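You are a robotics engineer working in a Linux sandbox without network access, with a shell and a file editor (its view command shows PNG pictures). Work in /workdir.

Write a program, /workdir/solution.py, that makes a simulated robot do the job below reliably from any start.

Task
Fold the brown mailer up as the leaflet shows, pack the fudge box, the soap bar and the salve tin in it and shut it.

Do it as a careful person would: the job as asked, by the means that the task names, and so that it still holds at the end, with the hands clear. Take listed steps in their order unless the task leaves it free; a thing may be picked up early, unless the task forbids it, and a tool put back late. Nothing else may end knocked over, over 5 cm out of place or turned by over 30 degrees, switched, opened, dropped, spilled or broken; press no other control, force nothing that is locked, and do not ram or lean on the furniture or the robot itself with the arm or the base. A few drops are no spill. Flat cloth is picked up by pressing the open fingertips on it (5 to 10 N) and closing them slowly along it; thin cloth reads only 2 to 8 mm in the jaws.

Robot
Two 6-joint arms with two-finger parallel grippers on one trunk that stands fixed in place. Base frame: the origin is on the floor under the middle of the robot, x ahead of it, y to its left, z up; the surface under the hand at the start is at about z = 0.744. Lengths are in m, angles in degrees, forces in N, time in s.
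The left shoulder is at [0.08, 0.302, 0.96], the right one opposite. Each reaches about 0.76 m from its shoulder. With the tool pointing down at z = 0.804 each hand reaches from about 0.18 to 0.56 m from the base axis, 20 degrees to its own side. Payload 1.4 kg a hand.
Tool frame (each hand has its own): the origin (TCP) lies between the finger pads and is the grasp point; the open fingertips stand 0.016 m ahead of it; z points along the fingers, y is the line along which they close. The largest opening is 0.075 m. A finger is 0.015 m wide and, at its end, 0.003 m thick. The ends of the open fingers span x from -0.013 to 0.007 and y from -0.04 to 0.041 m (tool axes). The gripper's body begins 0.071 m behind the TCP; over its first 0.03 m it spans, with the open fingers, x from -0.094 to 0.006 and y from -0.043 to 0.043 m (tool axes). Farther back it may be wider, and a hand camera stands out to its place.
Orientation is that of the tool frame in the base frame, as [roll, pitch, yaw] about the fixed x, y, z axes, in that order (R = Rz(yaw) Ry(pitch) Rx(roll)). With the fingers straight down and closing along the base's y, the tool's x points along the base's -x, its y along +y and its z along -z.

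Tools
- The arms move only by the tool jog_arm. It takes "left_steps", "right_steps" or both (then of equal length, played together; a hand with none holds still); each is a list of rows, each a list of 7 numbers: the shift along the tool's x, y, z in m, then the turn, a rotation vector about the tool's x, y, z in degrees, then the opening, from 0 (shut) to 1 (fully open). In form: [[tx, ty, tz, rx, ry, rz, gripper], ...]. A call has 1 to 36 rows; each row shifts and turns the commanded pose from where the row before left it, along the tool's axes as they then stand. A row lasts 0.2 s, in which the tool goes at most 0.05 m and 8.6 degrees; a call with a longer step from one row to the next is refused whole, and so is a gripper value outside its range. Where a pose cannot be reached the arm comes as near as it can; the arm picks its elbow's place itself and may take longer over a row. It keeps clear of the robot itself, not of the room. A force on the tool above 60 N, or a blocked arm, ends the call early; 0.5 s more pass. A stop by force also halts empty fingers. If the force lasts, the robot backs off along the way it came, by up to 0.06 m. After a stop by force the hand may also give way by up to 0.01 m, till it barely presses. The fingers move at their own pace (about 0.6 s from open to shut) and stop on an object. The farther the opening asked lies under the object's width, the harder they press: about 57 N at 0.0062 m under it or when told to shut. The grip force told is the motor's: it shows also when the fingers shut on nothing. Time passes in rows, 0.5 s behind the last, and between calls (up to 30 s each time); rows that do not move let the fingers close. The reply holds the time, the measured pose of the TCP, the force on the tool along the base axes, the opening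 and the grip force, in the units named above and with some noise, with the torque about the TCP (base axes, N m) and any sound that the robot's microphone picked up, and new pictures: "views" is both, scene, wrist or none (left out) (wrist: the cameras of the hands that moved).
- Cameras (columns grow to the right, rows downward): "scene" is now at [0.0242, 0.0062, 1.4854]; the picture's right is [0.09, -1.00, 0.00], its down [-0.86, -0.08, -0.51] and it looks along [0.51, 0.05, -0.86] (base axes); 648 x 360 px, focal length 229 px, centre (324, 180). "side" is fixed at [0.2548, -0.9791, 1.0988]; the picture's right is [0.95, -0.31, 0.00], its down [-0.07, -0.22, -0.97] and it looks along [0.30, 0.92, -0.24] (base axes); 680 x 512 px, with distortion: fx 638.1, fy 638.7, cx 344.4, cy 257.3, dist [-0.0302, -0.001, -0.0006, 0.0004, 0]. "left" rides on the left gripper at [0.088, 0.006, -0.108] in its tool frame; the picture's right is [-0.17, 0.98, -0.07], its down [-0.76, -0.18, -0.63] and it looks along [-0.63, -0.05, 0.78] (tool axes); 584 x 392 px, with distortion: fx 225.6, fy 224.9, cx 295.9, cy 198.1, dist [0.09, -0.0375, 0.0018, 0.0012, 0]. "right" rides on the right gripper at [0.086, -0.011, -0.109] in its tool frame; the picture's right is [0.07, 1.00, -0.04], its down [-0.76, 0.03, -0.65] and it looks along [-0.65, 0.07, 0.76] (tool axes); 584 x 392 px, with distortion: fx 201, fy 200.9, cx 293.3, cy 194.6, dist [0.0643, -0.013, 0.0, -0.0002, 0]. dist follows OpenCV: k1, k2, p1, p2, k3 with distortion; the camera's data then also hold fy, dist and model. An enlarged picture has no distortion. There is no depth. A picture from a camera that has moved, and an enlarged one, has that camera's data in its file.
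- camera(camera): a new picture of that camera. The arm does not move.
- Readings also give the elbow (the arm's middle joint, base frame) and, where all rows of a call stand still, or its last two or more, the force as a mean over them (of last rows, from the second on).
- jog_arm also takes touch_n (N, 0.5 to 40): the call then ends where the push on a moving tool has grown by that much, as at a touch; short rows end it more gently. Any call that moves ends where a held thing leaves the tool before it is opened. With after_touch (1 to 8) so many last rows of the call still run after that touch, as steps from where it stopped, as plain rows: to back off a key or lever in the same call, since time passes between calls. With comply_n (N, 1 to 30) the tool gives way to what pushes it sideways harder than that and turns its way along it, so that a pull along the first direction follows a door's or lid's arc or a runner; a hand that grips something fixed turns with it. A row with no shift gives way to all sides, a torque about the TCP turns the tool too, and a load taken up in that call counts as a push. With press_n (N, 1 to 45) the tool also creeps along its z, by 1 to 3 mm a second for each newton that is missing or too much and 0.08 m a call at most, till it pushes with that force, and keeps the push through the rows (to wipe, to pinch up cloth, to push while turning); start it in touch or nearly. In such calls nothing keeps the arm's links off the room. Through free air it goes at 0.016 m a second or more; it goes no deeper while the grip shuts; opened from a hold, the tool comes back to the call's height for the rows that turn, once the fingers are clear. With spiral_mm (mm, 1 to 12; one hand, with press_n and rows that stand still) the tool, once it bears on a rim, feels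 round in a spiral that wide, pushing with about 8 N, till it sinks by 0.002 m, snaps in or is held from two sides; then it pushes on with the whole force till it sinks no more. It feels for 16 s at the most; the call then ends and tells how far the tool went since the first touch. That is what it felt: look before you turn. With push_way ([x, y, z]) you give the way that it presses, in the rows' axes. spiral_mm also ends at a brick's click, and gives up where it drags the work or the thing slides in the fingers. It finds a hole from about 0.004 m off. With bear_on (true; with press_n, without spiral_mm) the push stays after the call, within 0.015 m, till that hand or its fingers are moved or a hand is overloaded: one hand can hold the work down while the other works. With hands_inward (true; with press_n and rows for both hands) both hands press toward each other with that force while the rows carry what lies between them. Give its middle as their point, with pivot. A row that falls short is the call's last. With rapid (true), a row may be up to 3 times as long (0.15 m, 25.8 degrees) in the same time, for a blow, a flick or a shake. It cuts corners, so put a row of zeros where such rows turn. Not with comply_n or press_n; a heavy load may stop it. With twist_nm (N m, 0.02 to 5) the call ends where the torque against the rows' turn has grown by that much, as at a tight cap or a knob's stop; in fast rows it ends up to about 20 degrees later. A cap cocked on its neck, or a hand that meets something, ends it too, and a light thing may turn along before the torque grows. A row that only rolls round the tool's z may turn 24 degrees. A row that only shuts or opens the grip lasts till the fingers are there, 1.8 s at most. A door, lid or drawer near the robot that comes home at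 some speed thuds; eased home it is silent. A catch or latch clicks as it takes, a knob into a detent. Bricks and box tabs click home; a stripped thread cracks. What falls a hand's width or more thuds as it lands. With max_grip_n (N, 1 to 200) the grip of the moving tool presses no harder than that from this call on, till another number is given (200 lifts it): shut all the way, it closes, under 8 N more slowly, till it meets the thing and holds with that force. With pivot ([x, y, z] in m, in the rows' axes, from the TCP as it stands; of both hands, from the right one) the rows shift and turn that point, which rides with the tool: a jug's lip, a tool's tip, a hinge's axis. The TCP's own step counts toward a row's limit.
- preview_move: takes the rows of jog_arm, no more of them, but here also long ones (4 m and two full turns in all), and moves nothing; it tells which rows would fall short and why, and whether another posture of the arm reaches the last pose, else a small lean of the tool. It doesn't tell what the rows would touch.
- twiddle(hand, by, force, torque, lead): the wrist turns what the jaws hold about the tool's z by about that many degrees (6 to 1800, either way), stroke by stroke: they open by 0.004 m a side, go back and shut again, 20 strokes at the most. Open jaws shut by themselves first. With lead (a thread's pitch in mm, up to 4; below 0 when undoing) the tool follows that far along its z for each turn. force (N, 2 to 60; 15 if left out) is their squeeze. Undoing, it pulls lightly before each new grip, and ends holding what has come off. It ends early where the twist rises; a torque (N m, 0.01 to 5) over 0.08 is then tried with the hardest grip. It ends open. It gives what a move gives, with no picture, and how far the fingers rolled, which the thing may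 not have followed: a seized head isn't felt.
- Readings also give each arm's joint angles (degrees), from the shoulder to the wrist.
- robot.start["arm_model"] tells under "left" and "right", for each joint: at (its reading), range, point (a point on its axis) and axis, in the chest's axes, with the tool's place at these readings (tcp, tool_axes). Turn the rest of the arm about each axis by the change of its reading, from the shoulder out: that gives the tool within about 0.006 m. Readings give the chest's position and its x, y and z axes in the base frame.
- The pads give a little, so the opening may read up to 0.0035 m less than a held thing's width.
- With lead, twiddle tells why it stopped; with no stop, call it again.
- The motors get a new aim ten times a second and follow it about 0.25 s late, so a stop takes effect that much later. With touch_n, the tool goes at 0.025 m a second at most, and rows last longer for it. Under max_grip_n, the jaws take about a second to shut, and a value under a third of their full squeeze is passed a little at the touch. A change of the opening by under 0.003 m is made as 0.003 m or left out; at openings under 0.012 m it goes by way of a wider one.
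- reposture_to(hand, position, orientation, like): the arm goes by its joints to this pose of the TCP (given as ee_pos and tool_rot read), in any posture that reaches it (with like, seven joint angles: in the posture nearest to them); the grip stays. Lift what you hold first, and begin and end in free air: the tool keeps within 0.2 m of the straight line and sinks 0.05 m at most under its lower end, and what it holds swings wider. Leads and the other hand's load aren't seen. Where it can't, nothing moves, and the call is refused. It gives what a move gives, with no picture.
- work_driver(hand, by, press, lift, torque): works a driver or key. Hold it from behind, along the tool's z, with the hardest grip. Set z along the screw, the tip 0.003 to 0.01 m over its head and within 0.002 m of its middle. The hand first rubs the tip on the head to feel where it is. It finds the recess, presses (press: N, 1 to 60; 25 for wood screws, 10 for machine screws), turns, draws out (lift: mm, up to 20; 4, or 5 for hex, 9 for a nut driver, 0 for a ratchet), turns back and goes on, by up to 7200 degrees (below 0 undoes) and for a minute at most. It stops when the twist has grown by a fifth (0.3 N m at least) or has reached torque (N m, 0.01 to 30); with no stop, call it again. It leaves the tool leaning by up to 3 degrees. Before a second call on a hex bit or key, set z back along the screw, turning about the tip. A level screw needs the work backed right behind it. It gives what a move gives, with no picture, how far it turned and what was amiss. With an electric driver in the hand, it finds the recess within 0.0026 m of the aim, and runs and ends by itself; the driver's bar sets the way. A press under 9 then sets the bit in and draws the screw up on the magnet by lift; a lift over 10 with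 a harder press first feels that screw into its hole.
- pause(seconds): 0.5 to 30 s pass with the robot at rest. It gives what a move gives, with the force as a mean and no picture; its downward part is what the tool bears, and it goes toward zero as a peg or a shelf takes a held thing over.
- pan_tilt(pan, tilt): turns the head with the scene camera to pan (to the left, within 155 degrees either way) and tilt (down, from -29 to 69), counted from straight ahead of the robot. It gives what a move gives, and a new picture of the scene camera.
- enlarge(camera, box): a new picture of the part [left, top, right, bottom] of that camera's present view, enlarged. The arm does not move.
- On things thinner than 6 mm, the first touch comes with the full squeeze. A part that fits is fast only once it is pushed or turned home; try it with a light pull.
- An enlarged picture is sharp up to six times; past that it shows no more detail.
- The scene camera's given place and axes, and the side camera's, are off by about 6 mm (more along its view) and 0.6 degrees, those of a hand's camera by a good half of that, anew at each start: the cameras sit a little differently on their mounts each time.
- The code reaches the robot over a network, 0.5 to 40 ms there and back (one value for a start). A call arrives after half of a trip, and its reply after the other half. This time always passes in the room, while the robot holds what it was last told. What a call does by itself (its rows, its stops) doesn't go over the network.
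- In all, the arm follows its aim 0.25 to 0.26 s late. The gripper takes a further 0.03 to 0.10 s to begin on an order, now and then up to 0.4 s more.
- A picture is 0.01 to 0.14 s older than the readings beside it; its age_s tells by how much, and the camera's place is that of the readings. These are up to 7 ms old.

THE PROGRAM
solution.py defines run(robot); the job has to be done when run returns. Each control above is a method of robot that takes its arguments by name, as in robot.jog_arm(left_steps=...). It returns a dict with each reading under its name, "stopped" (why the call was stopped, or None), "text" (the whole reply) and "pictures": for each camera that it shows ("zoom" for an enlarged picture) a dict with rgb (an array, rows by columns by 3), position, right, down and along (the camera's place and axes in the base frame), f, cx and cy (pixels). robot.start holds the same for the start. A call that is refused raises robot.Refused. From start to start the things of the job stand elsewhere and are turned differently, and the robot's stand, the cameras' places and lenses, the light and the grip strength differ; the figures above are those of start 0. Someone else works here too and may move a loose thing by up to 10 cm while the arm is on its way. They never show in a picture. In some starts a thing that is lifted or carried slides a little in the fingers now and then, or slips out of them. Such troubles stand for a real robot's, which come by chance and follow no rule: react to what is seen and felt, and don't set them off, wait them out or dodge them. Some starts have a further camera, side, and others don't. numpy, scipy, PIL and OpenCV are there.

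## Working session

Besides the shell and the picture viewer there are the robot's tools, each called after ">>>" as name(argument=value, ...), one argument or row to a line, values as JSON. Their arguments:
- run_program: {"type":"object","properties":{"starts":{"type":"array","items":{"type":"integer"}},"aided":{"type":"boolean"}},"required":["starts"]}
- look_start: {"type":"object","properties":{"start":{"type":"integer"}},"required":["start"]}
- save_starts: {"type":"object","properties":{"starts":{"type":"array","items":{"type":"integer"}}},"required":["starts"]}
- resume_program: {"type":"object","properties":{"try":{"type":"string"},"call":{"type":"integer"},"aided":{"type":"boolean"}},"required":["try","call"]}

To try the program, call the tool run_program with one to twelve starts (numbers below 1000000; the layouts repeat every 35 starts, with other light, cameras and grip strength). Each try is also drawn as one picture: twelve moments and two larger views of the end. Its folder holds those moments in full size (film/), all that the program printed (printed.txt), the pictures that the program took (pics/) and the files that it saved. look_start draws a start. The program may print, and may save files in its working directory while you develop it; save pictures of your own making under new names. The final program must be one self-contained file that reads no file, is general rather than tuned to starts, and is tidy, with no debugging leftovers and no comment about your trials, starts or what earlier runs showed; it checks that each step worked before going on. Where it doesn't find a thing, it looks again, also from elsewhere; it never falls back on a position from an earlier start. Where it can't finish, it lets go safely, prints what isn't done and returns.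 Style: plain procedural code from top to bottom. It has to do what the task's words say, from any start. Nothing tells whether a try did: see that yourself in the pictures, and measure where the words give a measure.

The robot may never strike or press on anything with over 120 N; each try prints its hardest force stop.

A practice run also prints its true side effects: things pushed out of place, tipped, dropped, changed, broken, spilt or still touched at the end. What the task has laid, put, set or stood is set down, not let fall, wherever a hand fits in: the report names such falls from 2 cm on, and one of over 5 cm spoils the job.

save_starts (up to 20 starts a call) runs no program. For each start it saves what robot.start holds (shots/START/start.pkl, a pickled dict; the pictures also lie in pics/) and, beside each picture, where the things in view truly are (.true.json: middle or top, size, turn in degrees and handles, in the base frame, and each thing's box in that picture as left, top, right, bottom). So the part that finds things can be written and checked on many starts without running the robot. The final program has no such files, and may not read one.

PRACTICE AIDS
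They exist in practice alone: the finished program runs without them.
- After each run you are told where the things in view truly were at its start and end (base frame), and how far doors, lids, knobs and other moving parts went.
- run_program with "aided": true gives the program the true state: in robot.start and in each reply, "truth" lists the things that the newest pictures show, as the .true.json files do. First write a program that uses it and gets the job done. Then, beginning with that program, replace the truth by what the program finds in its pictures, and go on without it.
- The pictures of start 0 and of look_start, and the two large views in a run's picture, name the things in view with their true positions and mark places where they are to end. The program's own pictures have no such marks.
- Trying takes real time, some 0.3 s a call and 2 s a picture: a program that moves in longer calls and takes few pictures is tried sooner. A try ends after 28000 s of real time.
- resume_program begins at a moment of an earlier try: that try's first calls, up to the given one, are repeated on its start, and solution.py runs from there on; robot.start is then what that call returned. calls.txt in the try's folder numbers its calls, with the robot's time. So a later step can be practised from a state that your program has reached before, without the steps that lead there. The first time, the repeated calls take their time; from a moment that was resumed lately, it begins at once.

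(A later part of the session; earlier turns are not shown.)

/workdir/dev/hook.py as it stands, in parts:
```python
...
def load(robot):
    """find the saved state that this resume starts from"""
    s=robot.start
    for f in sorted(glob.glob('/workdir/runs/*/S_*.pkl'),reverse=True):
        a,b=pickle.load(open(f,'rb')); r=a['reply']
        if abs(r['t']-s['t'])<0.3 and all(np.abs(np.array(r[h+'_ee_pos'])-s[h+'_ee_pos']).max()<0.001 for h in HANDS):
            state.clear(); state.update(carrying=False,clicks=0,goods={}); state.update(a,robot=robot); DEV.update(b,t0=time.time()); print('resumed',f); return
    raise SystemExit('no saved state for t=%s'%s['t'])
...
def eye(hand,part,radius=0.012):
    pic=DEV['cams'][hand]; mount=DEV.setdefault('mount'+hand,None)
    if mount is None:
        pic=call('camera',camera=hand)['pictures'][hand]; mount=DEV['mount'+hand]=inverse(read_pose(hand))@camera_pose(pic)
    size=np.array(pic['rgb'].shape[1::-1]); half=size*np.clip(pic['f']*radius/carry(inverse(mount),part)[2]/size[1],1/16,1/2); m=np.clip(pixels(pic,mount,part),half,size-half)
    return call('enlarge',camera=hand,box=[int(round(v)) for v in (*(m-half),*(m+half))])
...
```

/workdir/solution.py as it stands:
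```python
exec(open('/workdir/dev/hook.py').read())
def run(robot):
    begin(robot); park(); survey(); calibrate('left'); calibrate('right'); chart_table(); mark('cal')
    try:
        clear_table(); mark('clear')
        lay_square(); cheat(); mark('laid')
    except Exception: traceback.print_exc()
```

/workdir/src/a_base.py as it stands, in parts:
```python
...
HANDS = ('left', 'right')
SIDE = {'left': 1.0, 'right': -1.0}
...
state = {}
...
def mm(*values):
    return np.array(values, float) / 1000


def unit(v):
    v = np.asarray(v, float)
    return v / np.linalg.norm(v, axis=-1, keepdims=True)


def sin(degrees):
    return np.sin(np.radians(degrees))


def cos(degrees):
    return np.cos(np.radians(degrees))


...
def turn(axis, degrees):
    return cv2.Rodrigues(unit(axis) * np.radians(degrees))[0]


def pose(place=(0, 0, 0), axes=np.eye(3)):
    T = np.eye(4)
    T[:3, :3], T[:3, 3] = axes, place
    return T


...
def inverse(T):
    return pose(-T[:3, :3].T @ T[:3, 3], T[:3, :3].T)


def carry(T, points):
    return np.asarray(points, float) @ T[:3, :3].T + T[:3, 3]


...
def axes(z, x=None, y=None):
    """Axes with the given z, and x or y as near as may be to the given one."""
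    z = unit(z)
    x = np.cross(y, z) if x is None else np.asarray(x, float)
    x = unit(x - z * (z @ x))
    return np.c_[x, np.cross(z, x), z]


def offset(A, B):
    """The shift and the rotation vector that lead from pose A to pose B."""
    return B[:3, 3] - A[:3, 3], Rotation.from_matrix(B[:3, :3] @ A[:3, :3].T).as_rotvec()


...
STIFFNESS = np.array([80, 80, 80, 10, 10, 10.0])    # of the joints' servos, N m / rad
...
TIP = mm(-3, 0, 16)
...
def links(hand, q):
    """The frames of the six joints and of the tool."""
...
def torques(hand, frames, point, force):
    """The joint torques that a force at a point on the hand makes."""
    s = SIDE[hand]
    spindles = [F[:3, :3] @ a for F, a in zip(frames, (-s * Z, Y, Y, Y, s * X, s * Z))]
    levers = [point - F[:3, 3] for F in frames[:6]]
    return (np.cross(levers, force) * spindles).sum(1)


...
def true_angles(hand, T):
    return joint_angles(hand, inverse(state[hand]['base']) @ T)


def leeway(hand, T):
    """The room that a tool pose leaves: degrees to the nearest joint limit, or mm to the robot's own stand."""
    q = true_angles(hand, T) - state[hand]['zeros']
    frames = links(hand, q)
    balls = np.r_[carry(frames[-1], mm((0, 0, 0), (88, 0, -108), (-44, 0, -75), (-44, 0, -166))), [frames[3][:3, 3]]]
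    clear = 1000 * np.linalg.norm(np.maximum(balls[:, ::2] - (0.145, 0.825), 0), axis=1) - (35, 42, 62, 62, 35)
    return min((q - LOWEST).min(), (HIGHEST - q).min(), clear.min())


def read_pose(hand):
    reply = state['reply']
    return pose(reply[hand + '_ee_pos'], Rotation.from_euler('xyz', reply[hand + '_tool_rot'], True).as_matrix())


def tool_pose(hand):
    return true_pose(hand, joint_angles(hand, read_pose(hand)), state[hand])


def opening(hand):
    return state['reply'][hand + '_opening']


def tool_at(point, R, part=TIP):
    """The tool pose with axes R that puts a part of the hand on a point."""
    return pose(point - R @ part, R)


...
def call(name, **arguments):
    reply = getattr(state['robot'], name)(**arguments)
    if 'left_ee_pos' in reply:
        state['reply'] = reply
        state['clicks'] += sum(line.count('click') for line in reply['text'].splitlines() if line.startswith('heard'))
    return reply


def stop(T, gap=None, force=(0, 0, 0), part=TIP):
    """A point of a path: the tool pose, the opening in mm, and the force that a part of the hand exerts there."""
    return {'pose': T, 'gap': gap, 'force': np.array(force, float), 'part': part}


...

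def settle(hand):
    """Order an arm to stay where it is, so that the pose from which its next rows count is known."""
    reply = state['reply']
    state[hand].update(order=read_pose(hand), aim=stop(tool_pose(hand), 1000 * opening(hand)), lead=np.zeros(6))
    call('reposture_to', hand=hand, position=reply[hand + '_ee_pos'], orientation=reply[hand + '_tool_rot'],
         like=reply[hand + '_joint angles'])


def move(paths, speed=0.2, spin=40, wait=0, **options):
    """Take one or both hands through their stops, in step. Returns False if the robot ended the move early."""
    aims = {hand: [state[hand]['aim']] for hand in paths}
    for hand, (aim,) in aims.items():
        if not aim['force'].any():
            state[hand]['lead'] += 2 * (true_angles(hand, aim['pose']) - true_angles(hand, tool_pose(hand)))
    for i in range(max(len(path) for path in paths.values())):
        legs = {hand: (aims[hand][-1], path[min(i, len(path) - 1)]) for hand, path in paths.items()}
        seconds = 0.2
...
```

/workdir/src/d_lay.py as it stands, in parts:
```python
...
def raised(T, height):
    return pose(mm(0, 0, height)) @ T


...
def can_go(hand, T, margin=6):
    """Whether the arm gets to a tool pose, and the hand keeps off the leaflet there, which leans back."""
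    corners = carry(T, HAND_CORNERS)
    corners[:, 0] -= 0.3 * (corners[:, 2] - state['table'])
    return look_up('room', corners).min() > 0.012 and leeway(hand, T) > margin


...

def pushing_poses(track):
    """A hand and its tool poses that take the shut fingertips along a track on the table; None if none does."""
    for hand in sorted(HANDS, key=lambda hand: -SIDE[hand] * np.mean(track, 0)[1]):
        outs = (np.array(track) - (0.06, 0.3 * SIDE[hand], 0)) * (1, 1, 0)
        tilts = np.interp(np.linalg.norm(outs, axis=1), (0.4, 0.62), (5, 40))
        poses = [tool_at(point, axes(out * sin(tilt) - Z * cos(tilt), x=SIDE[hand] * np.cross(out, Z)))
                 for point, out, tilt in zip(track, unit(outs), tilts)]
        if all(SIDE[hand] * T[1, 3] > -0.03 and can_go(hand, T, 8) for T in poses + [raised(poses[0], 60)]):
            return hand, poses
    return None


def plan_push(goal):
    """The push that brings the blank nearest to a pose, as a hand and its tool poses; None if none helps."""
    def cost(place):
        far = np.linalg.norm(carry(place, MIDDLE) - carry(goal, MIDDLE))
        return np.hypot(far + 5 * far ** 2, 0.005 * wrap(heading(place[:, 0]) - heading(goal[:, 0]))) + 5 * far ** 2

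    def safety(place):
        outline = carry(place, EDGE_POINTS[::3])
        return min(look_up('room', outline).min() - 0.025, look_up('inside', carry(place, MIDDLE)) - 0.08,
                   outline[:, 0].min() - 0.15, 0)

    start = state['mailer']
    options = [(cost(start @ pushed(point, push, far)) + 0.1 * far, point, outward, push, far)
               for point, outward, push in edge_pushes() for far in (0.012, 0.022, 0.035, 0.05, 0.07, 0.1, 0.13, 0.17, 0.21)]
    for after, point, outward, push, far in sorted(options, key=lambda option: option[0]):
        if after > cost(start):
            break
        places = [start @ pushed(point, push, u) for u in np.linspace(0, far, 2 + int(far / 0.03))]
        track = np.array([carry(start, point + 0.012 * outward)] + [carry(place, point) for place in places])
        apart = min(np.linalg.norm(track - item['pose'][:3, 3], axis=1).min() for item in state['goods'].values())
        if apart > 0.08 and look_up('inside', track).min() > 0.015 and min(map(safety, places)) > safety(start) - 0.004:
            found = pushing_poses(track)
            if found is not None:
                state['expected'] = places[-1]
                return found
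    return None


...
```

>>> run_program(
  starts=[5,28],
  aided=true,
)

```text
start 5: the program ran to its end; ended at 117 s after 74 calls; force stops 0; side effects: none; picture: runs/090_start5/film.png
truly, at the start (base frame, m): brown mailer middle [0.406, -0.059, 0.741], turned 144.0 degrees; fudge box middle [0.447, 0.377, 0.75], turned 34.0 degrees; brown mailer inside top [0.404, -0.062, 0.743], turned 144.0 degrees; soap bar middle [0.28, 0.287, 0.75], turned 15.0 degrees; salve tin middle [0.315, -0.46, 0.749], turned 4.0 degrees; brown mailer right front ear middle [0.36, 0.085, 0.741], turned to -0.0 degrees (shut 90.0, open 0.0); brown mailer right wall top middle [0.271, 0.038, 0.741], turned to 0.0 degrees (shut 90.0, open 0.0); brown mailer right inner wall middle [0.242, 0.059, 0.741], turned to 0.0 degrees (shut 90.0, open 0.0); brown mailer right outer wall middle [0.3, 0.017, 0.741], turned to -0.0 degrees (shut 90.0, open 0.0); brown mailer back wall middle [0.353, -0.133, 0.741], turned to -0.0 degrees (shut 90.0, open 0.0); brown mailer right back ear middle [0.255, -0.061, 0.741], turned to 0.0 degrees (shut 90.0, open 0.0); brown mailer lid middle [0.3, -0.206, 0.741], turned to -0.0 degrees (shut 90.0, open 0.0); brown mailer right lid wing middle [0.21, -0.142, 0.741], turned to 0.0 degrees (shut 90.0, open 0.0); brown mailer front wall middle [0.459, 0.015, 0.741], turned to 0.0 degrees (shut 90.0, open 0.0); brown mailer left back ear middle [0.452, -0.203, 0.741], turned to 0.0 degrees (shut 90.0, open 0.0); brown mailer tuck flap middle [0.25, -0.276, 0.741], turned to -0.0 degrees (shut 90.0, open 0.0)
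truly, at the end (base frame, m): brown mailer middle [0.506, 0.063, 0.741], turned 126.0 degrees; fudge box middle [0.468, 0.441, 0.75], turned 35.0 degrees; brown mailer inside top [0.503, 0.061, 0.743], turned 126.0 degrees; soap bar middle [0.31, 0.44, 0.75], turned 56.0 degrees; salve tin middle [0.315, -0.46, 0.749], turned 4.0 degrees; brown mailer tuck flap middle [0.291, -0.096, 0.741], turned to -0.0 degrees (shut 90.0, open 0.0); brown mailer lid middle [0.36, -0.045, 0.741], turned to 0.0 degrees (shut 90.0, open 0.0); brown mailer right lid wing middle [0.294, 0.044, 0.741], turned to 0.1 degrees (shut 90.0, open 0.0); brown mailer left lid wing middle [0.426, -0.135, 0.741], turned to 0.0 degrees (shut 90.0, open 0.0); brown mailer back wall middle [0.432, 0.009, 0.741], turned to -0.0 degrees (shut 90.0, open 0.0); brown mailer right back ear middle [0.362, 0.107, 0.742], turned to 0.3 degrees (shut 90.0, open 0.0); brown mailer left back ear middle [0.506, -0.088, 0.741], turned to 0.0 degrees (shut 90.0, open 0.0); brown mailer right outer wall middle [0.428, 0.168, 0.741], turned to -0.0 degrees (shut 90.0, open 0.0); brown mailer left outer wall middle [0.584, -0.042, 0.741], turned to -0.0 degrees (shut 90.0, open 0.0); brown mailer right wall top middle [0.407, 0.197, 0.741], turned to -0.0 degrees (shut 90.0, open 0.0); brown mailer left wall top middle [0.605, -0.071, 0.741], turned to -0.0 degrees (shut 90.0, open 0.0)
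truly, parts that move: brown mailer right front ear turns from 90 (shut) to 0 (open) degrees: -0 at the start, -0 to -0 on the way, -0 at the end; brown mailer right wall top turns from 90 (shut) to 0 (open) degrees: 0 at the start, 0 to 0 on the way, -0 at the end; brown mailer right inner wall turns from 90 (shut) to 0 (open) degrees: 0 at the start, 0 to 0 on the way, 0 at the end; brown mailer right outer wall turns from 90 (shut) to 0 (open) degrees: -0 at the start, -0 to -0 on the way, -0 at the end; brown mailer back wall turns from 90 (shut) to 0 (open) degrees: -0 at the start, -0 to -0 on the way, -0 at the end; brown mailer right back ear turns from 90 (shut) to 0 (open) degrees: 0 at the start, 0 to 0.4 on the way, 0.3 at the end; brown mailer lid turns from 90 (shut) to 0 (open) degrees: -0 at the start, -0 to -0 on the way, 0 at the end; brown mailer right lid wing turns from 90 (shut) to 0 (open) degrees: 0 at the start, 0 to 0.1 on the way, 0.1 at the end
SAVED cal at call 37 t=71 real=81
40 t=72 see fudge box ('fudge box', array([433., 368.]), 34, array([85., 40.]), np.float64(0.6))
43 t=73 see soap bar ('soap bar', array([269., 281.]), -164, array([71., 46.]), np.float64(-0.1))
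46 t=74 see salve tin ('salve tin', array([ 303., -462.]), 47, array([54., 54.]), np.float64(1.0))
47 t=78 see fudge box ('fudge box', array([436., 376.]), 34, array([87., 40.]), np.float64(0.4))
50 t=82 pick fudge box ('left', 37.4)
53 t=87 set True [456. 437.]
56 t=89 see fudge box ('fudge box', array([454., 432.]), 35, array([85., 40.]), np.float64(0.6))
57 t=92 see soap bar ('soap bar', array([269., 286.]), -165, array([72., 46.]), np.float64(0.4))
60 t=97 pick soap bar ('left', 46.5)
63 t=103 set True [298. 438.]
66 t=104 see soap bar ('soap bar', array([298., 431.]), 56, array([71., 46.]), np.float64(0.1))
SAVED clear at call 67 t=105 real=121
69 blank [395. -62.] 144.3 | 69 t=105 push ('right', array([493.,  62.]), np.float64(120.5))
73 NOTE ["right hand out of reach, approached as far as the arm can: row 3 (row 3: the arm would meet the robot's body; short by 0.006 m and 1.0 degrees)"] None
Traceback (most recent call last):
  File "solution.py", line 6, in run
    lay_square(); cheat(); mark('laid')
    ~~~~~~~~~~^^
  File "/workdir/src/d_lay.py", line 247, in lay_square
    push_blank(*plan)
    ~~~~~~~~~~^^^^^^^
  File "/workdir/src/d_lay.py", line 233, in push_blank
    move({hand: [stop(back, force=-1.5 * Z), stop(raised(back, 5)), stop(raised(back, 70))]}, speed=0.15)
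    ~~~~^^^^^^^^^^^^^^^^^^^^^^^^^^^^^^^^^^^^^^^^^^^^^^^^^^^^^^^^^^^^^^^^^^^^^^^^^^^^^^^^^^^^^^^^^^^^^^^^^
  File "<string>", line 52, in move
  File "/workdir/src/a_base.py", line 257, in move
    settle(hand)
    ~~~~~~^^^^^^
  File "/workdir/src/a_base.py", line 225, in settle
    call('reposture_to', hand=hand, position=reply[hand + '_ee_pos'], orientation=reply[hand + '_tool_rot'],
    ~~~~^^^^^^^^^^^^^^^^^^^^^^^^^^^^^^^^^^^^^^^^^^^^^^^^^^^^^^^^^^^^^^^^^^^^^^^^^^^^^^^^^^^^^^^^^^^^^^^^^^^^
  File "<string>", line 9, in call
  File "/workdir/src/a_base.py", line 195, in call
    reply = getattr(state['robot'], name)(**arguments)
Refused: it found no way there; nothing moved

start 28: the program ran to its end; ended at 142 s after 88 calls; force stops 0; side effects: none; picture: runs/090_start28/film.png
truly, at the start (base frame, m): brown mailer middle [0.455, -0.214, 0.734], turned 149.0 degrees; fudge box middle [0.44, 0.283, 0.743], turned 81.0 degrees; brown mailer inside top [0.453, -0.218, 0.736], turned 149.0 degrees; soap bar middle [0.551, 0.169, 0.742], turned 69.0 degrees; salve tin middle [0.472, -0.636, 0.742], turned -151.0 degrees; brown mailer right lid wing middle [0.266, -0.311, 0.734], turned to 0.0 degrees (shut 90.0, open 0.0); brown mailer right back ear middle [0.305, -0.228, 0.734], turned to -0.0 degrees (shut 90.0, open 0.0); brown mailer back wall middle [0.408, -0.292, 0.734], turned to -0.0 degrees (shut 90.0, open 0.0); brown mailer lid middle [0.361, -0.369, 0.734], turned to -0.0 degrees (shut 90.0, open 0.0); brown mailer right outer wall middle [0.344, -0.146, 0.734], turned to -0.0 degrees (shut 90.0, open 0.0); brown mailer tuck flap middle [0.316, -0.443, 0.734], turned to -0.0 degrees (shut 90.0, open 0.0); brown mailer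 right wall top middle [0.313, -0.127, 0.734], turned to -0.0 degrees (shut 90.0, open 0.0); brown mailer right inner wall middle [0.283, -0.109, 0.734], turned to -0.0 degrees (shut 90.0, open 0.0); brown mailer left lid wing middle [0.455, -0.428, 0.734], turned to 0.0 degrees (shut 90.0, open 0.0); brown mailer left back ear middle [0.512, -0.354, 0.734], turned to 0.0 degrees (shut 90.0, open 0.0); brown mailer right front ear middle [0.399, -0.074, 0.734], turned to -0.0 degrees (shut 90.0, open 0.0)
truly, at the end (base frame, m): brown mailer middle [0.461, 0.059, 0.734], turned 98.0 degrees; fudge box middle [0.465, 0.441, 0.743], turned 81.0 degrees; brown mailer inside top [0.457, 0.058, 0.736], turned 98.0 degrees; soap bar middle [0.582, 0.406, 0.742], turned 69.0 degrees; salve tin middle [0.472, -0.636, 0.742], turned -151.0 degrees; brown mailer right back ear middle [0.355, 0.167, 0.734], turned to 0.0 degrees (shut 90.0, open 0.0); brown mailer right wall top middle [0.439, 0.224, 0.734], turned to -0.0 degrees (shut 90.0, open 0.0); brown mailer right inner wall middle [0.434, 0.259, 0.734], turned to 0.0 degrees (shut 90.0, open 0.0); brown mailer right outer wall middle [0.443, 0.188, 0.734], turned to -0.0 degrees (shut 90.0, open 0.0); brown mailer right lid wing middle [0.266, 0.145, 0.734], turned to 0.0 degrees (shut 90.0, open 0.0); brown mailer right front ear middle [0.534, 0.191, 0.734], turned to 0.0 degrees (shut 90.0, open 0.0); brown mailer back wall middle [0.37, 0.047, 0.734], turned to 0.0 degrees (shut 90.0, open 0.0); brown mailer lid middle [0.281, 0.035, 0.734], turned to -0.0 degrees (shut 90.0, open 0.0); brown mailer left lid wing middle [0.295, -0.076, 0.734], turned to 0.0 degrees (shut 90.0, open 0.0); brown mailer left back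 ear middle [0.387, -0.073, 0.734], turned to 0.0 degrees (shut 90.0, open 0.0); brown mailer left inner wall middle [0.487, -0.142, 0.734], turned to 0.0 degrees (shut 90.0, open 0.0)
truly, parts that move: brown mailer right lid wing turns from 90 (shut) to 0 (open) degrees: 0 at the start, 0 to 0 on the way, 0 at the end; brown mailer right back ear turns from 90 (shut) to 0 (open) degrees: -0 at the start, -0 to -0 on the way, 0 at the end; brown mailer back wall turns from 90 (shut) to 0 (open) degrees: -0 at the start, -0 to -0 on the way, 0 at the end; brown mailer lid turns from 90 (shut) to 0 (open) degrees: -0 at the start, -0 to -0 on the way, -0 at the end; brown mailer right outer wall turns from 90 (shut) to 0 (open) degrees: -0 at the start, -0 to -0 on the way, -0 at the end; brown mailer tuck flap turns from 90 (shut) to 0 (open) degrees: -0 at the start, -0 to -0 on the way, 0 at the end; brown mailer right wall top turns from 90 (shut) to 0 (open) degrees: -0 at the start, -0 to -0 on the way, -0 at the end; brown mailer right inner wall turns from 90 (shut) to 0 (open) degrees: -0 at the start, -0 to -0 on the way, 0 at the end
0.8 1. ]
35 blank [ 444. -215.] 148.1 | right 12 rms [0.7 0.7 0.8]
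SAVED cal at call 37 t=72 real=87
41 t=73 see fudge box ('fudge box', array([430., 278.]), 81, array([87., 40.]), np.float64(4.5))
44 t=74 see soap bar ('soap bar', array([539., 165.]), 68, array([64., 41.]), np.float64(4.0))
47 t=75 see salve tin ('salve tin', array([ 457., -636.]), 91, array([57., 57.]), np.float64(1.6))
48 t=79 see fudge box ('fudge box', array([432., 281.]), 81, array([87., 40.]), np.float64(4.3))
51 t=84 pick fudge box ('left', 38.8)
54 t=89 set True [459. 435.]
58 t=91 see fudge box ('fudge box', array([455., 434.]), 81, array([87., 41.]), np.float64(4.3))
59 t=96 see soap bar ('soap bar', array([541., 165.]), 69, array([63., 41.]), np.float64(2.3))
62 t=101 pick soap bar ('left', 41.6)
65 t=106 set True [578. 395.]
68 t=108 see soap bar ('soap bar', array([570., 398.]), 69, array([63., 41.]), np.float64(4.4))
SAVED clear at call 69 t=109 real=134
71 blank [ 444. -215.] 148.1 | 71 t=109 push ('right', array([465., -32.]), np.float64(132.0))
78 blank [465. -28.] 132.0 | 78 t=121 push ('right', array([463.,  71.]), np.float64(99.1))
85 blank [442.  63.] 100.8 | 85 t=132 push ('left', array([507.,   7.]), np.float64(59.9))
87 NOTE ['stops so far: 1', 'stopped in row 24 (left hand): the arm was blocked (hand on something outside); the commanded pose is now the measured one'] stopped in row 24 (left hand): the arm was blocked (hand on something outside); the commanded pose is now the measured one
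Traceback (most recent call last):
  File "solution.py", line 6, in run
    lay_square(); cheat(); mark('laid')
    ~~~~~~~~~~^^
  File "/workdir/src/d_lay.py", line 247, in lay_square
    push_blank(*plan)
    ~~~~~~~~~~^^^^^^^
  File "/workdir/src/d_lay.py", line 227, in push_blank
    move({hand: [stop(raised(poses[0], up)) for up in (14, 6, 1, -3, -5)]
    ~~~~^^^^^^^^^^^^^^^^^^^^^^^^^^^^^^^^^^^^^^^^^^^^^^^^^^^^^^^^^^^^^^^^^
  File "<string>", line 52, in move
  File "/workdir/src/a_base.py", line 259, in move
    require(flap_gave, 'an arm was stopped on its way')
    ~~~~~~~^^^^^^^^^^^^^^^^^^^^^^^^^^^^^^^^^^^^^^^^^^^^
  File "/workdir/src/a_base.py", line 95, in require
    raise RuntimeError(trouble)
RuntimeError: an arm was stopped on its way
```

View /workdir/runs/090_start28/film.png

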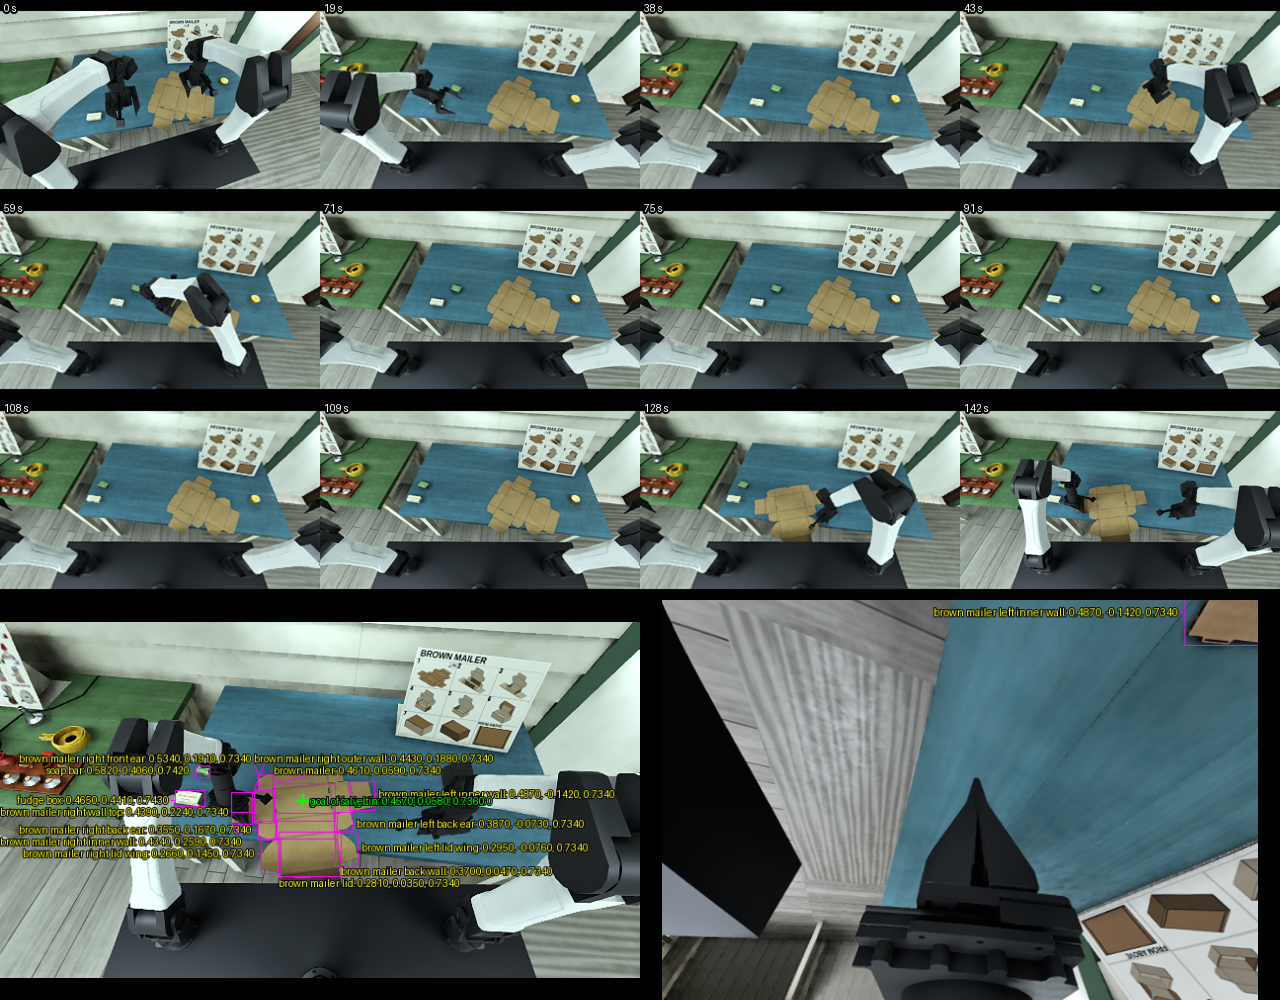

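```bash
cd /workdir && tail -8 runs/090_start28/calls.txt; tail -8 runs/090_start5/calls.txt; ls runs/090_start28 runs/090_start28/film
```

```text
81 129.1 s jog_arm
82 130.6 s jog_arm
83 131.9 s jog_arm
84 131.9 s camera
85 132.4 s enlarge
86 135.6 s jog_arm
87 140.9 s jog_arm
88 141.6 s reposture_to
66 104.1 s enlarge
67 105.3 s pause
68 105.3 s camera
69 105.8 s enlarge
70 108.2 s jog_arm
71 113.6 s jog_arm
72 115.7 s jog_arm
73 116.9 s jog_arm
runs/090_start28:
S_cal.pkl
S_clear.pkl
calls.txt
film
film.png
pics
printed.txt
solution.py

runs/090_start28/film:
00_0s.png
01_19s.png
02_38s.png
03_43s.png
04_59s.png
05_71s.png
06_75s.png
07_91s.png
08_108s.png
09_109s.png
10_128s.png
11_142s.png
```

```bash
cd /workdir && cat dev/lay3.py && cat > /tmp/t.py <<'EOF'
exec(open('/workdir/dev/hook.py').read())
a,b=pickle.load(open('/workdir/runs/090_start5/S_clear.pkl','rb')); state.update(a)
state['mailer']=pose((0.395,-0.062,state['table']),turn(Z,144.3))
h,P=plan_push(pose((*HUB, state['table']), turn(Z, -28)) @ pose(-MIDDLE))
for T in P+[raised(P[-1],u) for u in (20,40,70)]: print(np.round(carry(T,TIP),3),np.round(true_angles(h,T)),round(leeway(h,T)),np.round(carry(T,mm(88,0,-108)),3))
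a,b=pickle.load(open('/workdir/runs/090_start28/S_clear.pkl','rb')); state.update(a)
state['mailer']=pose((0.442,0.063,state['table']),turn(Z,100.8))
h,P=plan_push(pose((*HUB, state['table']), turn(Z, -28)) @ pose(-MIDDLE))
ways = unit(np.gradient([carry(T, TIP) for T in P], axis=0))
for T,w in zip(P,ways):
    fr=links(h,true_angles(h,T)); p=carry(fr[-1],TIP); tz=torques(h,fr,p,Z); tw=torques(h,fr,p,w)
    print(np.round(carry(T,TIP),3),np.round(true_angles(h,T)),round(leeway(h,T)),'jam mu',round((tz*tz/STIFFNESS).sum()/(tz*tw/STIFFNESS).sum(),2))
EOF
python3 /tmp/t.py
```

```text
exec(open('/workdir/dev/dry.py').read())
import pickle,time
g=np.stack(np.meshgrid(np.arange(-.25,.25,.002),np.arange(-.15,.32,.002),[0]),-1).reshape(-1,3); g=g[np.any([within(n,g) for n in PANELS],0)]; print(g.mean(0),np.linalg.norm(g-g.mean(0),axis=1).mean(),len(edge_pushes()))
ims=[]
for f in sorted(glob.glob('/workdir/runs/022_*/D.pkl')):
    D=pickle.load(open(f,'rb')); fresh(0.4,0,0); state.update(table=D['mailer'][2,3],mailer=D['mailer'],goods={}); sc=D['scene']; cam=camera_pose(sc)@D['head']
    scene_picture=lambda:(sc,cam); chart_table()
    for n in GOODS: state['goods'][n]=see_item(n,sc,cam,cv2.dilate(state['inside'],disc(14))>0)
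    im=colours_at(sc,pixels(sc,cam,table_grid(CELL))).clip(0,255).astype(np.uint8); im[(state['inside']>0)&(state['inside']<0.006)]=(255,255,0); im[(state['room']>0)&(state['room']<0.006)]=(255,0,0)
    P=lambda p:np.round((np.array(p)[...,1::-1]+(0.9,0))/CELL).astype(int)
    for n in sorted(GOODS,key=lambda name:-abs(state['goods'][name]['pose'][1,3])):
        it=state['goods'][n]
        if np.linalg.norm(it['pose'][:2,3]-HUB)<0.365:
            q=free_places(n,np.sign(it['pose'][1,3]))[0]; cv2.arrowedLine(im,tuple(P(it['pose'][:3,3]).tolist()),tuple(P(q[:3,3]).tolist()),(0,255,255)); it['pose']=q
    goal=pose((*HUB,state['table']),turn(Z,-28))@pose(-MIDDLE); o=f[-9:-6]; t0=time.time(); rng=np.random.default_rng(0)
    for k in range(20):
        sh,sp=offset(state['mailer']@pose(MIDDLE),goal@pose(MIDDLE)); o+=f' ({np.linalg.norm(sh)*1000:.0f},{np.degrees(sp[2]):.0f})'
        if np.linalg.norm(sh)<0.01 and abs(sp[2])<0.052: break
        p=plan_push(goal)
        if p is None: o+=' STUCK'; break
        cv2.polylines(im,[P([T[:3,3] for T in p[1]])],False,(0,255,0) if p[0]=='left' else (255,0,255)); state['mailer']=state['expected']@nudge(rng.normal(size=6)*(0.004,0.004,0,0,0,0.03))
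    print(o,f'{(time.time()-t0)/max(k,1):.1f}s'); ims.append(im[::-1,::-1])
ims+=[ims[0]*0]*(-len(ims)%4)
cv2.imwrite('/workdir/pics/m.png',np.vstack([np.hstack(ims[i:i+4]) for i in range(0,len(ims),4)])[...,::-1])
0 t=105 push ('right', array([492.,  62.]), np.float64(120.5))
[ 0.233 -0.331  0.745] [-22.   9. 160.   8.  89.  77.] 16 [ 0.238 -0.239  0.868]
[ 0.24  -0.321  0.745] [-19.  10. 158.   8.  89.  78.] 18 [ 0.24  -0.229  0.868]
[ 0.236 -0.295  0.745] [-11.  10. 159.   8.  89.  77.] 17 [ 0.223 -0.204  0.868]
[ 0.233 -0.269  0.745] [ -3.  10. 159.   8.  89.  76.] 17 [ 0.207 -0.181  0.868]
[ 0.232 -0.243  0.745] [  5.  10. 158.   8.  88.  76.] 18 [ 0.193 -0.16   0.868]
[ 0.232 -0.216  0.745] [ 13.  12. 156.   9.  88.  77.] 20 [ 0.183 -0.139  0.868]
[ 0.234 -0.19   0.745] [ 20.  14. 153.  10.  88.  77.] 17 [ 0.176 -0.119  0.868]
[ 0.236 -0.164  0.745] [ 26.  16. 149.  11.  88.  78.] 14 [ 0.172 -0.099  0.868]
[ 0.241 -0.138  0.745] [ 31.  19. 144.  13.  88.  79.] 14 [ 0.172 -0.078  0.868]
[ 0.246 -0.113  0.745] [ 35.  22. 139.  15.  88.  80.] 15 [ 0.174 -0.056  0.868]
[ 0.246 -0.113  0.765] [ 35.  18. 138.  20.  88.  80.] 31 [ 0.174 -0.056  0.888]
[ 0.246 -0.113  0.785] [ 35.  14. 137.  25.  88.  80.] 37 [ 0.174 -0.056  0.908]
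[ 0.246 -0.113  0.815] [ 35.   9. 134.  33.  88.  79.] 37 [ 0.174 -0.056  0.938]
0 t=109 push ('left', array([507.,   6.]), np.float64(59.9))
[0.337 0.236 0.739] [  5.  23. 138.  14.  89.  83.] 36 jam mu 0.74
[0.349 0.237 0.739] [  5.  25. 135.  15.  89.  83.] 36 jam mu 0.76
[0.375 0.241 0.739] [  4.  28. 129.  18.  89.  84.] 35 jam mu 0.79
[0.401 0.242 0.739] [  3.  32. 122.  21.  90.  84.] 35 jam mu 0.82
[0.427 0.24  0.739] [  3.  36. 115.  24.  90.  84.] 35 jam mu 0.86
[0.453 0.236 0.739] [  3.  40. 108.  28.  90.  85.] 34 jam mu 0.92
[0.479 0.23  0.739] [  4.  42. 105.  25.  89.  85.] 34 jam mu 0.88
[0.504 0.222 0.739] [  5.  43. 102.  22.  89.  85.] 34 jam mu 0.89
[0.528 0.212 0.739] [  6.  45. 100.  18.  89.  86.] 33 jam mu 0.93
[0.551 0.199 0.739] [ 7. 48. 97. 14. 88. 86.] 33 jam mu 0.99
```

```bash
cd /workdir && cat > solution.py <<'EOF'
exec(open('/workdir/dev/hook.py').read())
def run(robot):
    load(robot); h='right'
    for cam,y in ((180,-0.03),(180,-0.12),(130,-0.1),(130,-0.2)):
      o=[]
      for z in (0.745,0.78,0.81,0.84,0.88,0.93):
        xs=np.arange(0.33,0.19,-0.005); Ts=[tool_at((x,y,z),axes(-Z,x=(cos(cam),sin(cam),0))) for x in xs]
        cur=state[h]['order']; rows=[]
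        for T in [raised(Ts[0],100)]+Ts:
            s,r=offset(np.eye(4),inverse(cur)@T); cur=T; rows.append([float(v) for v in (*s,*np.degrees(r),1)])
        t=robot.preview_move(right_steps=rows)['text']; m=re.search(r"rows? (\d+)[^:(]*: the arm would meet",t)
        if m:
            T=Ts[int(m.group(1))-2]; o.append((z,round(xs[int(m.group(1))-2],3).item(),np.round(carry(T,mm(88,0,-108)),3).tolist()))
        else: o.append((z,t[:90]))
      print(cam,y,o)
EOF
```

```text
(no output)
```

>>> resume_program(
  try="090_start5",
  call=67,
  aided=true,
)

```text
start 5: the program ran to its end; ended at 106 s after 24 calls; force stops 0; side effects: none; picture: runs/091_start5/film.png
truly, at the start (base frame, m): brown mailer middle [0.406, -0.059, 0.741], turned 144.0 degrees; fudge box middle [0.447, 0.377, 0.75], turned 34.0 degrees; brown mailer inside top [0.404, -0.062, 0.743], turned 144.0 degrees; soap bar middle [0.28, 0.287, 0.75], turned 15.0 degrees; salve tin middle [0.315, -0.46, 0.749], turned 4.0 degrees; brown mailer right front ear middle [0.36, 0.085, 0.741], turned to -0.0 degrees (shut 90.0, open 0.0); brown mailer right wall top middle [0.271, 0.038, 0.741], turned to 0.0 degrees (shut 90.0, open 0.0); brown mailer right inner wall middle [0.242, 0.059, 0.741], turned to 0.0 degrees (shut 90.0, open 0.0); brown mailer right outer wall middle [0.3, 0.017, 0.741], turned to -0.0 degrees (shut 90.0, open 0.0); brown mailer back wall middle [0.353, -0.133, 0.741], turned to -0.0 degrees (shut 90.0, open 0.0); brown mailer right back ear middle [0.255, -0.061, 0.741], turned to 0.0 degrees (shut 90.0, open 0.0); brown mailer lid middle [0.3, -0.206, 0.741], turned to -0.0 degrees (shut 90.0, open 0.0); brown mailer right lid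 wing middle [0.21, -0.142, 0.741], turned to 0.0 degrees (shut 90.0, open 0.0); brown mailer front wall middle [0.459, 0.015, 0.741], turned to 0.0 degrees (shut 90.0, open 0.0); brown mailer left back ear middle [0.452, -0.203, 0.741], turned to 0.0 degrees (shut 90.0, open 0.0); brown mailer tuck flap middle [0.25, -0.276, 0.741], turned to -0.0 degrees (shut 90.0, open 0.0)
truly, at the end (base frame, m): brown mailer middle [0.406, -0.059, 0.741], turned 144.0 degrees; fudge box middle [0.468, 0.441, 0.75], turned 35.0 degrees; brown mailer inside top [0.404, -0.062, 0.743], turned 144.0 degrees; soap bar middle [0.31, 0.44, 0.75], turned 56.0 degrees; salve tin middle [0.315, -0.46, 0.749], turned 4.0 degrees; brown mailer tuck flap middle [0.25, -0.276, 0.741], turned to -0.0 degrees (shut 90.0, open 0.0)
truly, parts that move: brown mailer right front ear turns from 90 (shut) to 0 (open) degrees: -0 at the start, -0 to -0 on the way, -0 at the end; brown mailer right wall top turns from 90 (shut) to 0 (open) degrees: 0 at the start, 0 to 0 on the way, 0 at the end; brown mailer right inner wall turns from 90 (shut) to 0 (open) degrees: 0 at the start, 0 to 0 on the way, 0 at the end; brown mailer right outer wall turns from 90 (shut) to 0 (open) degrees: -0 at the start, -0 to -0 on the way, -0 at the end; brown mailer back wall turns from 90 (shut) to 0 (open) degrees: -0 at the start, -0 to -0 on the way, -0 at the end; brown mailer right back ear turns from 90 (shut) to 0 (open) degrees: 0 at the start, 0 to 0 on the way, 0 at the end; brown mailer lid turns from 90 (shut) to 0 (open) degrees: -0 at the start, -0 to -0 on the way, -0 at the end; brown mailer right lid wing turns from 90 (shut) to 0 (open) degrees: 0 at the start, 0 to 0 on the way, 0 at the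 end
resumed /workdir/runs/090_start5/S_clear.pkl
180 -0.03 [(0.745, 'every row is in reach'), (0.78, 'every row is in reach'), (0.81, 'every row is in reach'), (0.84, 'every row is in reach'), (0.88, 'every row is in reach'), (0.93, 'right hand would fall short: row 1, 2 (row 1: joint 4 at its end (1 is at the shoulder); s')]
180 -0.12 [(0.745, 'every row is in reach'), (0.78, 'every row is in reach'), (0.81, 'every row is in reach'), (0.84, 'every row is in reach'), (0.88, 'every row is in reach'), (0.93, 'right hand would fall short: row 1 (row 1: joint 4 at its end (1 is at the shoulder); shor')]
130 -0.1 [(0.745, 0.21, [0.152, -0.03, 0.869]), (0.78, 0.21, [0.152, -0.03, 0.904]), (0.81, 0.205, [0.147, -0.03, 0.934]), (0.84, 0.195, [0.137, -0.03, 0.964]), (0.88, 'every row is in reach'), (0.93, 'right hand would fall short: row 1 (row 1: joint 4 at its end (1 is at the shoulder); shor')]
130 -0.2 [(0.745, 0.21, [0.152, -0.13, 0.869]), (0.78, 0.21, [0.152, -0.13, 0.904]), (0.81, 0.205, [0.147, -0.13, 0.934]), (0.84, 0.195, [0.137, -0.13, 0.964]), (0.88, 'every row is in reach'), (0.93, 'right hand would fall short: row 1 (row 1: joint 4 at its end (1 is at the shoulder); shor')]
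```

```bash
cd /workdir && python3 - <<'EOF'
import re
p='src/a_base.py'; s=open(p).read()
s=s.replace("(0.145, 0.825), 0), axis=1) - (35, 42, 62, 62, 35)","(0.145, 0.92), 0), axis=1) - (35, 38, 62, 55, 35)")
old=s[s.index("def settle(hand):"):s.index("def move(paths")]
new='''def settle(hand):
    """Order an arm to stay where it is, so that the pose from which its next rows count is known."""
    for _ in range(4):
        reply = state['reply']
        state[hand].update(order=read_pose(hand), aim=stop(tool_pose(hand), 1000 * opening(hand)), lead=np.zeros(6))
        try:
            call('reposture_to', hand=hand, position=reply[hand + '_ee_pos'], orientation=reply[hand + '_tool_rot'],
                 like=reply[hand + '_joint angles'])
            return
        except state['robot'].Refused:
            away = [*read_pose(hand)[:3, :3].T @ mm(10, 10 * SIDE[hand], 10), 0, 0, 0, np.clip(opening(hand) / 0.075, 0, 1)]
            call('jog_arm', **{hand + '_steps': [[float(v) for v in away]]})


'''
s=s.replace(old,new); open(p,'w').write(s)
p='src/d_lay.py'; s=open(p).read()
old=s[s.index("def pushing_poses(track):"):s.index("def plan_push")]
new='''def glides(hand, T, ahead):
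    """Whether fingertips that bear on the table slide that way, and don't dig in as the soft joints give."""
    frames = links(hand, true_angles(hand, T))
    up, drag = (torques(hand, frames, carry(frames[-1], TIP), force) for force in (Z, ahead))
    return (up * (up - 1.25 * drag) / STIFFNESS).sum() > 0


def pushing_poses(track):
    """A hand and its tool poses that take the shut fingertips along a track on the table; None if none does."""
    for hand in sorted(HANDS, key=lambda hand: -SIDE[hand] * track[:, 1].mean()):
        outs = (track - (0.06, 0.3 * SIDE[hand], 0)) * (1, 1, 0)
        for roll, least in ((85, 5), (45, 0), (0, 0), (85, -15), (45, -12), (105, 50)):
            tilts = np.clip(250 * (np.linalg.norm(outs, axis=1) + 0.044 * cos(roll) - 0.47), least, 55)
            poses = [tool_at(point, axes(out * sin(tilt) - Z * cos(tilt), x=-out) @ turn(Z, -SIDE[hand] * roll))
                     for point, out, tilt in zip(track, unit(outs), tilts)]
            if (SIDE[hand] * track[:, 1] > -0.03).all() and all(
                    glides(hand, T, ahead) and can_go(hand, T, 8) and can_go(hand, raised(T, 60), 8)
                    for T, ahead in zip(poses, unit(np.gradient(track, axis=0)))):
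                return hand, poses
    return None


'''
s=s.replace(old,new); open(p,'w').write(s)
EOF
python3 /tmp/t.py | cut -c1-120 | awk 'NR%3==1'; python3 dev/lay3.py
```

```text
0 t=105 push ('right', array([492.,  62.]), np.float64(120.5))
[ 0.236 -0.295  0.745] [ -7.  25. 138.  33.  92.  76.] 38 [ 0.258 -0.204  0.866]
[ 0.232 -0.216  0.745] [ 16.  27. 134.  34.  92.  75.] 41 [ 0.215 -0.124  0.866]
[ 0.241 -0.138  0.745] [ 34.  34. 121.  41.  91.  76.] 27 [ 0.198 -0.054  0.866]
[ 0.246 -0.113  0.785] [ 37.  31. 114.  51.  91.  77.] 28 [ 0.199 -0.031  0.906]
[0.501 0.243 0.739] [ 2. 48. 91. 36. 90. 80.] 39 jam mu 2.21
[0.539 0.193 0.739] [ 8. 57. 75. 43. 90. 81.] 38 jam mu 1.37
[0.579 0.125 0.739] [14. 57. 77. 26. 89. 81.] 38 jam mu 1.5
[0.6   0.05  0.739] [21. 60. 77. 11. 88. 82.] 37 jam mu 1.95
[-0.    0.06  0.  ] 0.14101016119614934 270
t14 (26,14) (13,0) (7,1) 0.2s
t16 (65,130) (74,98) (103,67) (16,25) (22,6) (5,-0) 0.2s
t21 (50,-8) (19,-1) (4,-0) 0.2s
t22 (66,-87) (58,-59) (45,-33) (32,-1) (9,1) 0.2s
t27 (76,57) (33,22) (37,5) (25,-2) (14,1) (6,-1) 0.2s
t28 (299,-176) (106,-161) (30,-128) (47,-89) (40,-66) (51,-35) (32,-15) (15,-5) (4,-2) 0.2s
t33 (113,141) (11,104) (46,64) (69,31) (14,17) (13,-0) (3,-1) 0.2s
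t34 (134,86) (40,48) (29,11) (10,0) (6,-1) 0.2s
rt5 (152,-172) (37,-152) (27,-114) (35,-88) (31,-49) (29,-25) (19,-7) (10,-4) (7,-3) (9,-2) 0.4s
rt7 (70,-34) (5,-4) (5,0) 0.2s
```

```bash
cd /workdir && for r in 058 076 082 086; do echo "== $r"; cat runs/${r}_start8/solution.py; done; python3 -c "
import json,glob
d=json.load(open(glob.glob('/workdir/shots/5/pics/*scene.true.json')[0])); print([t['name'] for t in (d if isinstance(d,list) else d['things'])])"
```

```text
== 058
exec(open('/workdir/dev/hook.py').read())
def run(robot):
    load(robot); cheat()
    fold_back_wall(); cheat(); side((0,0,60),0.2); mark('back')
    if state['folds']['back wall']<60: return
    shift_mailer('right',pose((0.40,0,state['table']),turn(Z,-90))); stand_by('right'); cheat(); mark('B')
    for h in ('left',):
        hold_floor(OTHER[h],10)
        for e in ('back','front'):
            fold_ear(h,e,140); some(h,'t wall','k wall'); side((0,0,60),0.2)
        stand_by(h); cheat(); side((0,0,60),0.2,'scene'); mark('ears')
== 076
exec(open('/workdir/dev/hook.py').read())
def run(robot):
    load(robot); DEV['trace']=0
    cheat(); hold_front('right'); cheat()
    for e in ALONG: fold_ear('left',e,142)
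    release('right'); cheat(); hold_front('left'); cheat()
    for e in ALONG: fold_ear('right',e,142)
    cheat(); mark('ears')
    raise_side('right'); roll_side('right'); release('left'); cheat(); hold_front('right'); cheat(); mark('one')
    raise_side('left'); roll_side('left'); release('right'); cheat(); mark('box')
== 082
exec(open('/workdir/dev/hook.py').read())
def run(robot):
    load(robot); DEV['trace']=0
    fold_ear('right','back',152) if 0 else None
    right_back_wall('right'); cheat(); mark('ears')
    raise_side('right'); roll_side('right'); latch_side('right'); release('left'); cheat(); hold_front('right'); cheat(); mark('one')
    raise_side('left'); roll_side('left'); latch_side('left'); release('right'); cheat(); mark('box')
== 086
exec(open('/workdir/dev/hook.py').read())
def look(h): pass
def run(robot):
    load(robot); DEV['trace']=0
    hold_front('left'); fold_wing('right',162); release('left'); cheat()
    hold_front('right'); fold_wing('left',160); release('right'); cheat(); mark('w2')
    hold_side('left'); bend_tuck('right'); cheat(); mark('bent'); tuck_in('right'); let_go(*HANDS); call('pause',seconds=10); cheat()
['brown mailer', 'fudge box', 'brown mailer inside', 'soap bar', 'salve tin', 'brown mailer right front ear', 'brown mailer right wall top', 'brown mailer right inner wall', 'brown mailer right outer wall', 'brown mailer back wall', 'brown mailer right back ear', 'brown mailer lid', 'brown mailer right lid wing', 'brown mailer front wall', 'brown mailer left back ear', 'brown mailer tuck flap']
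```

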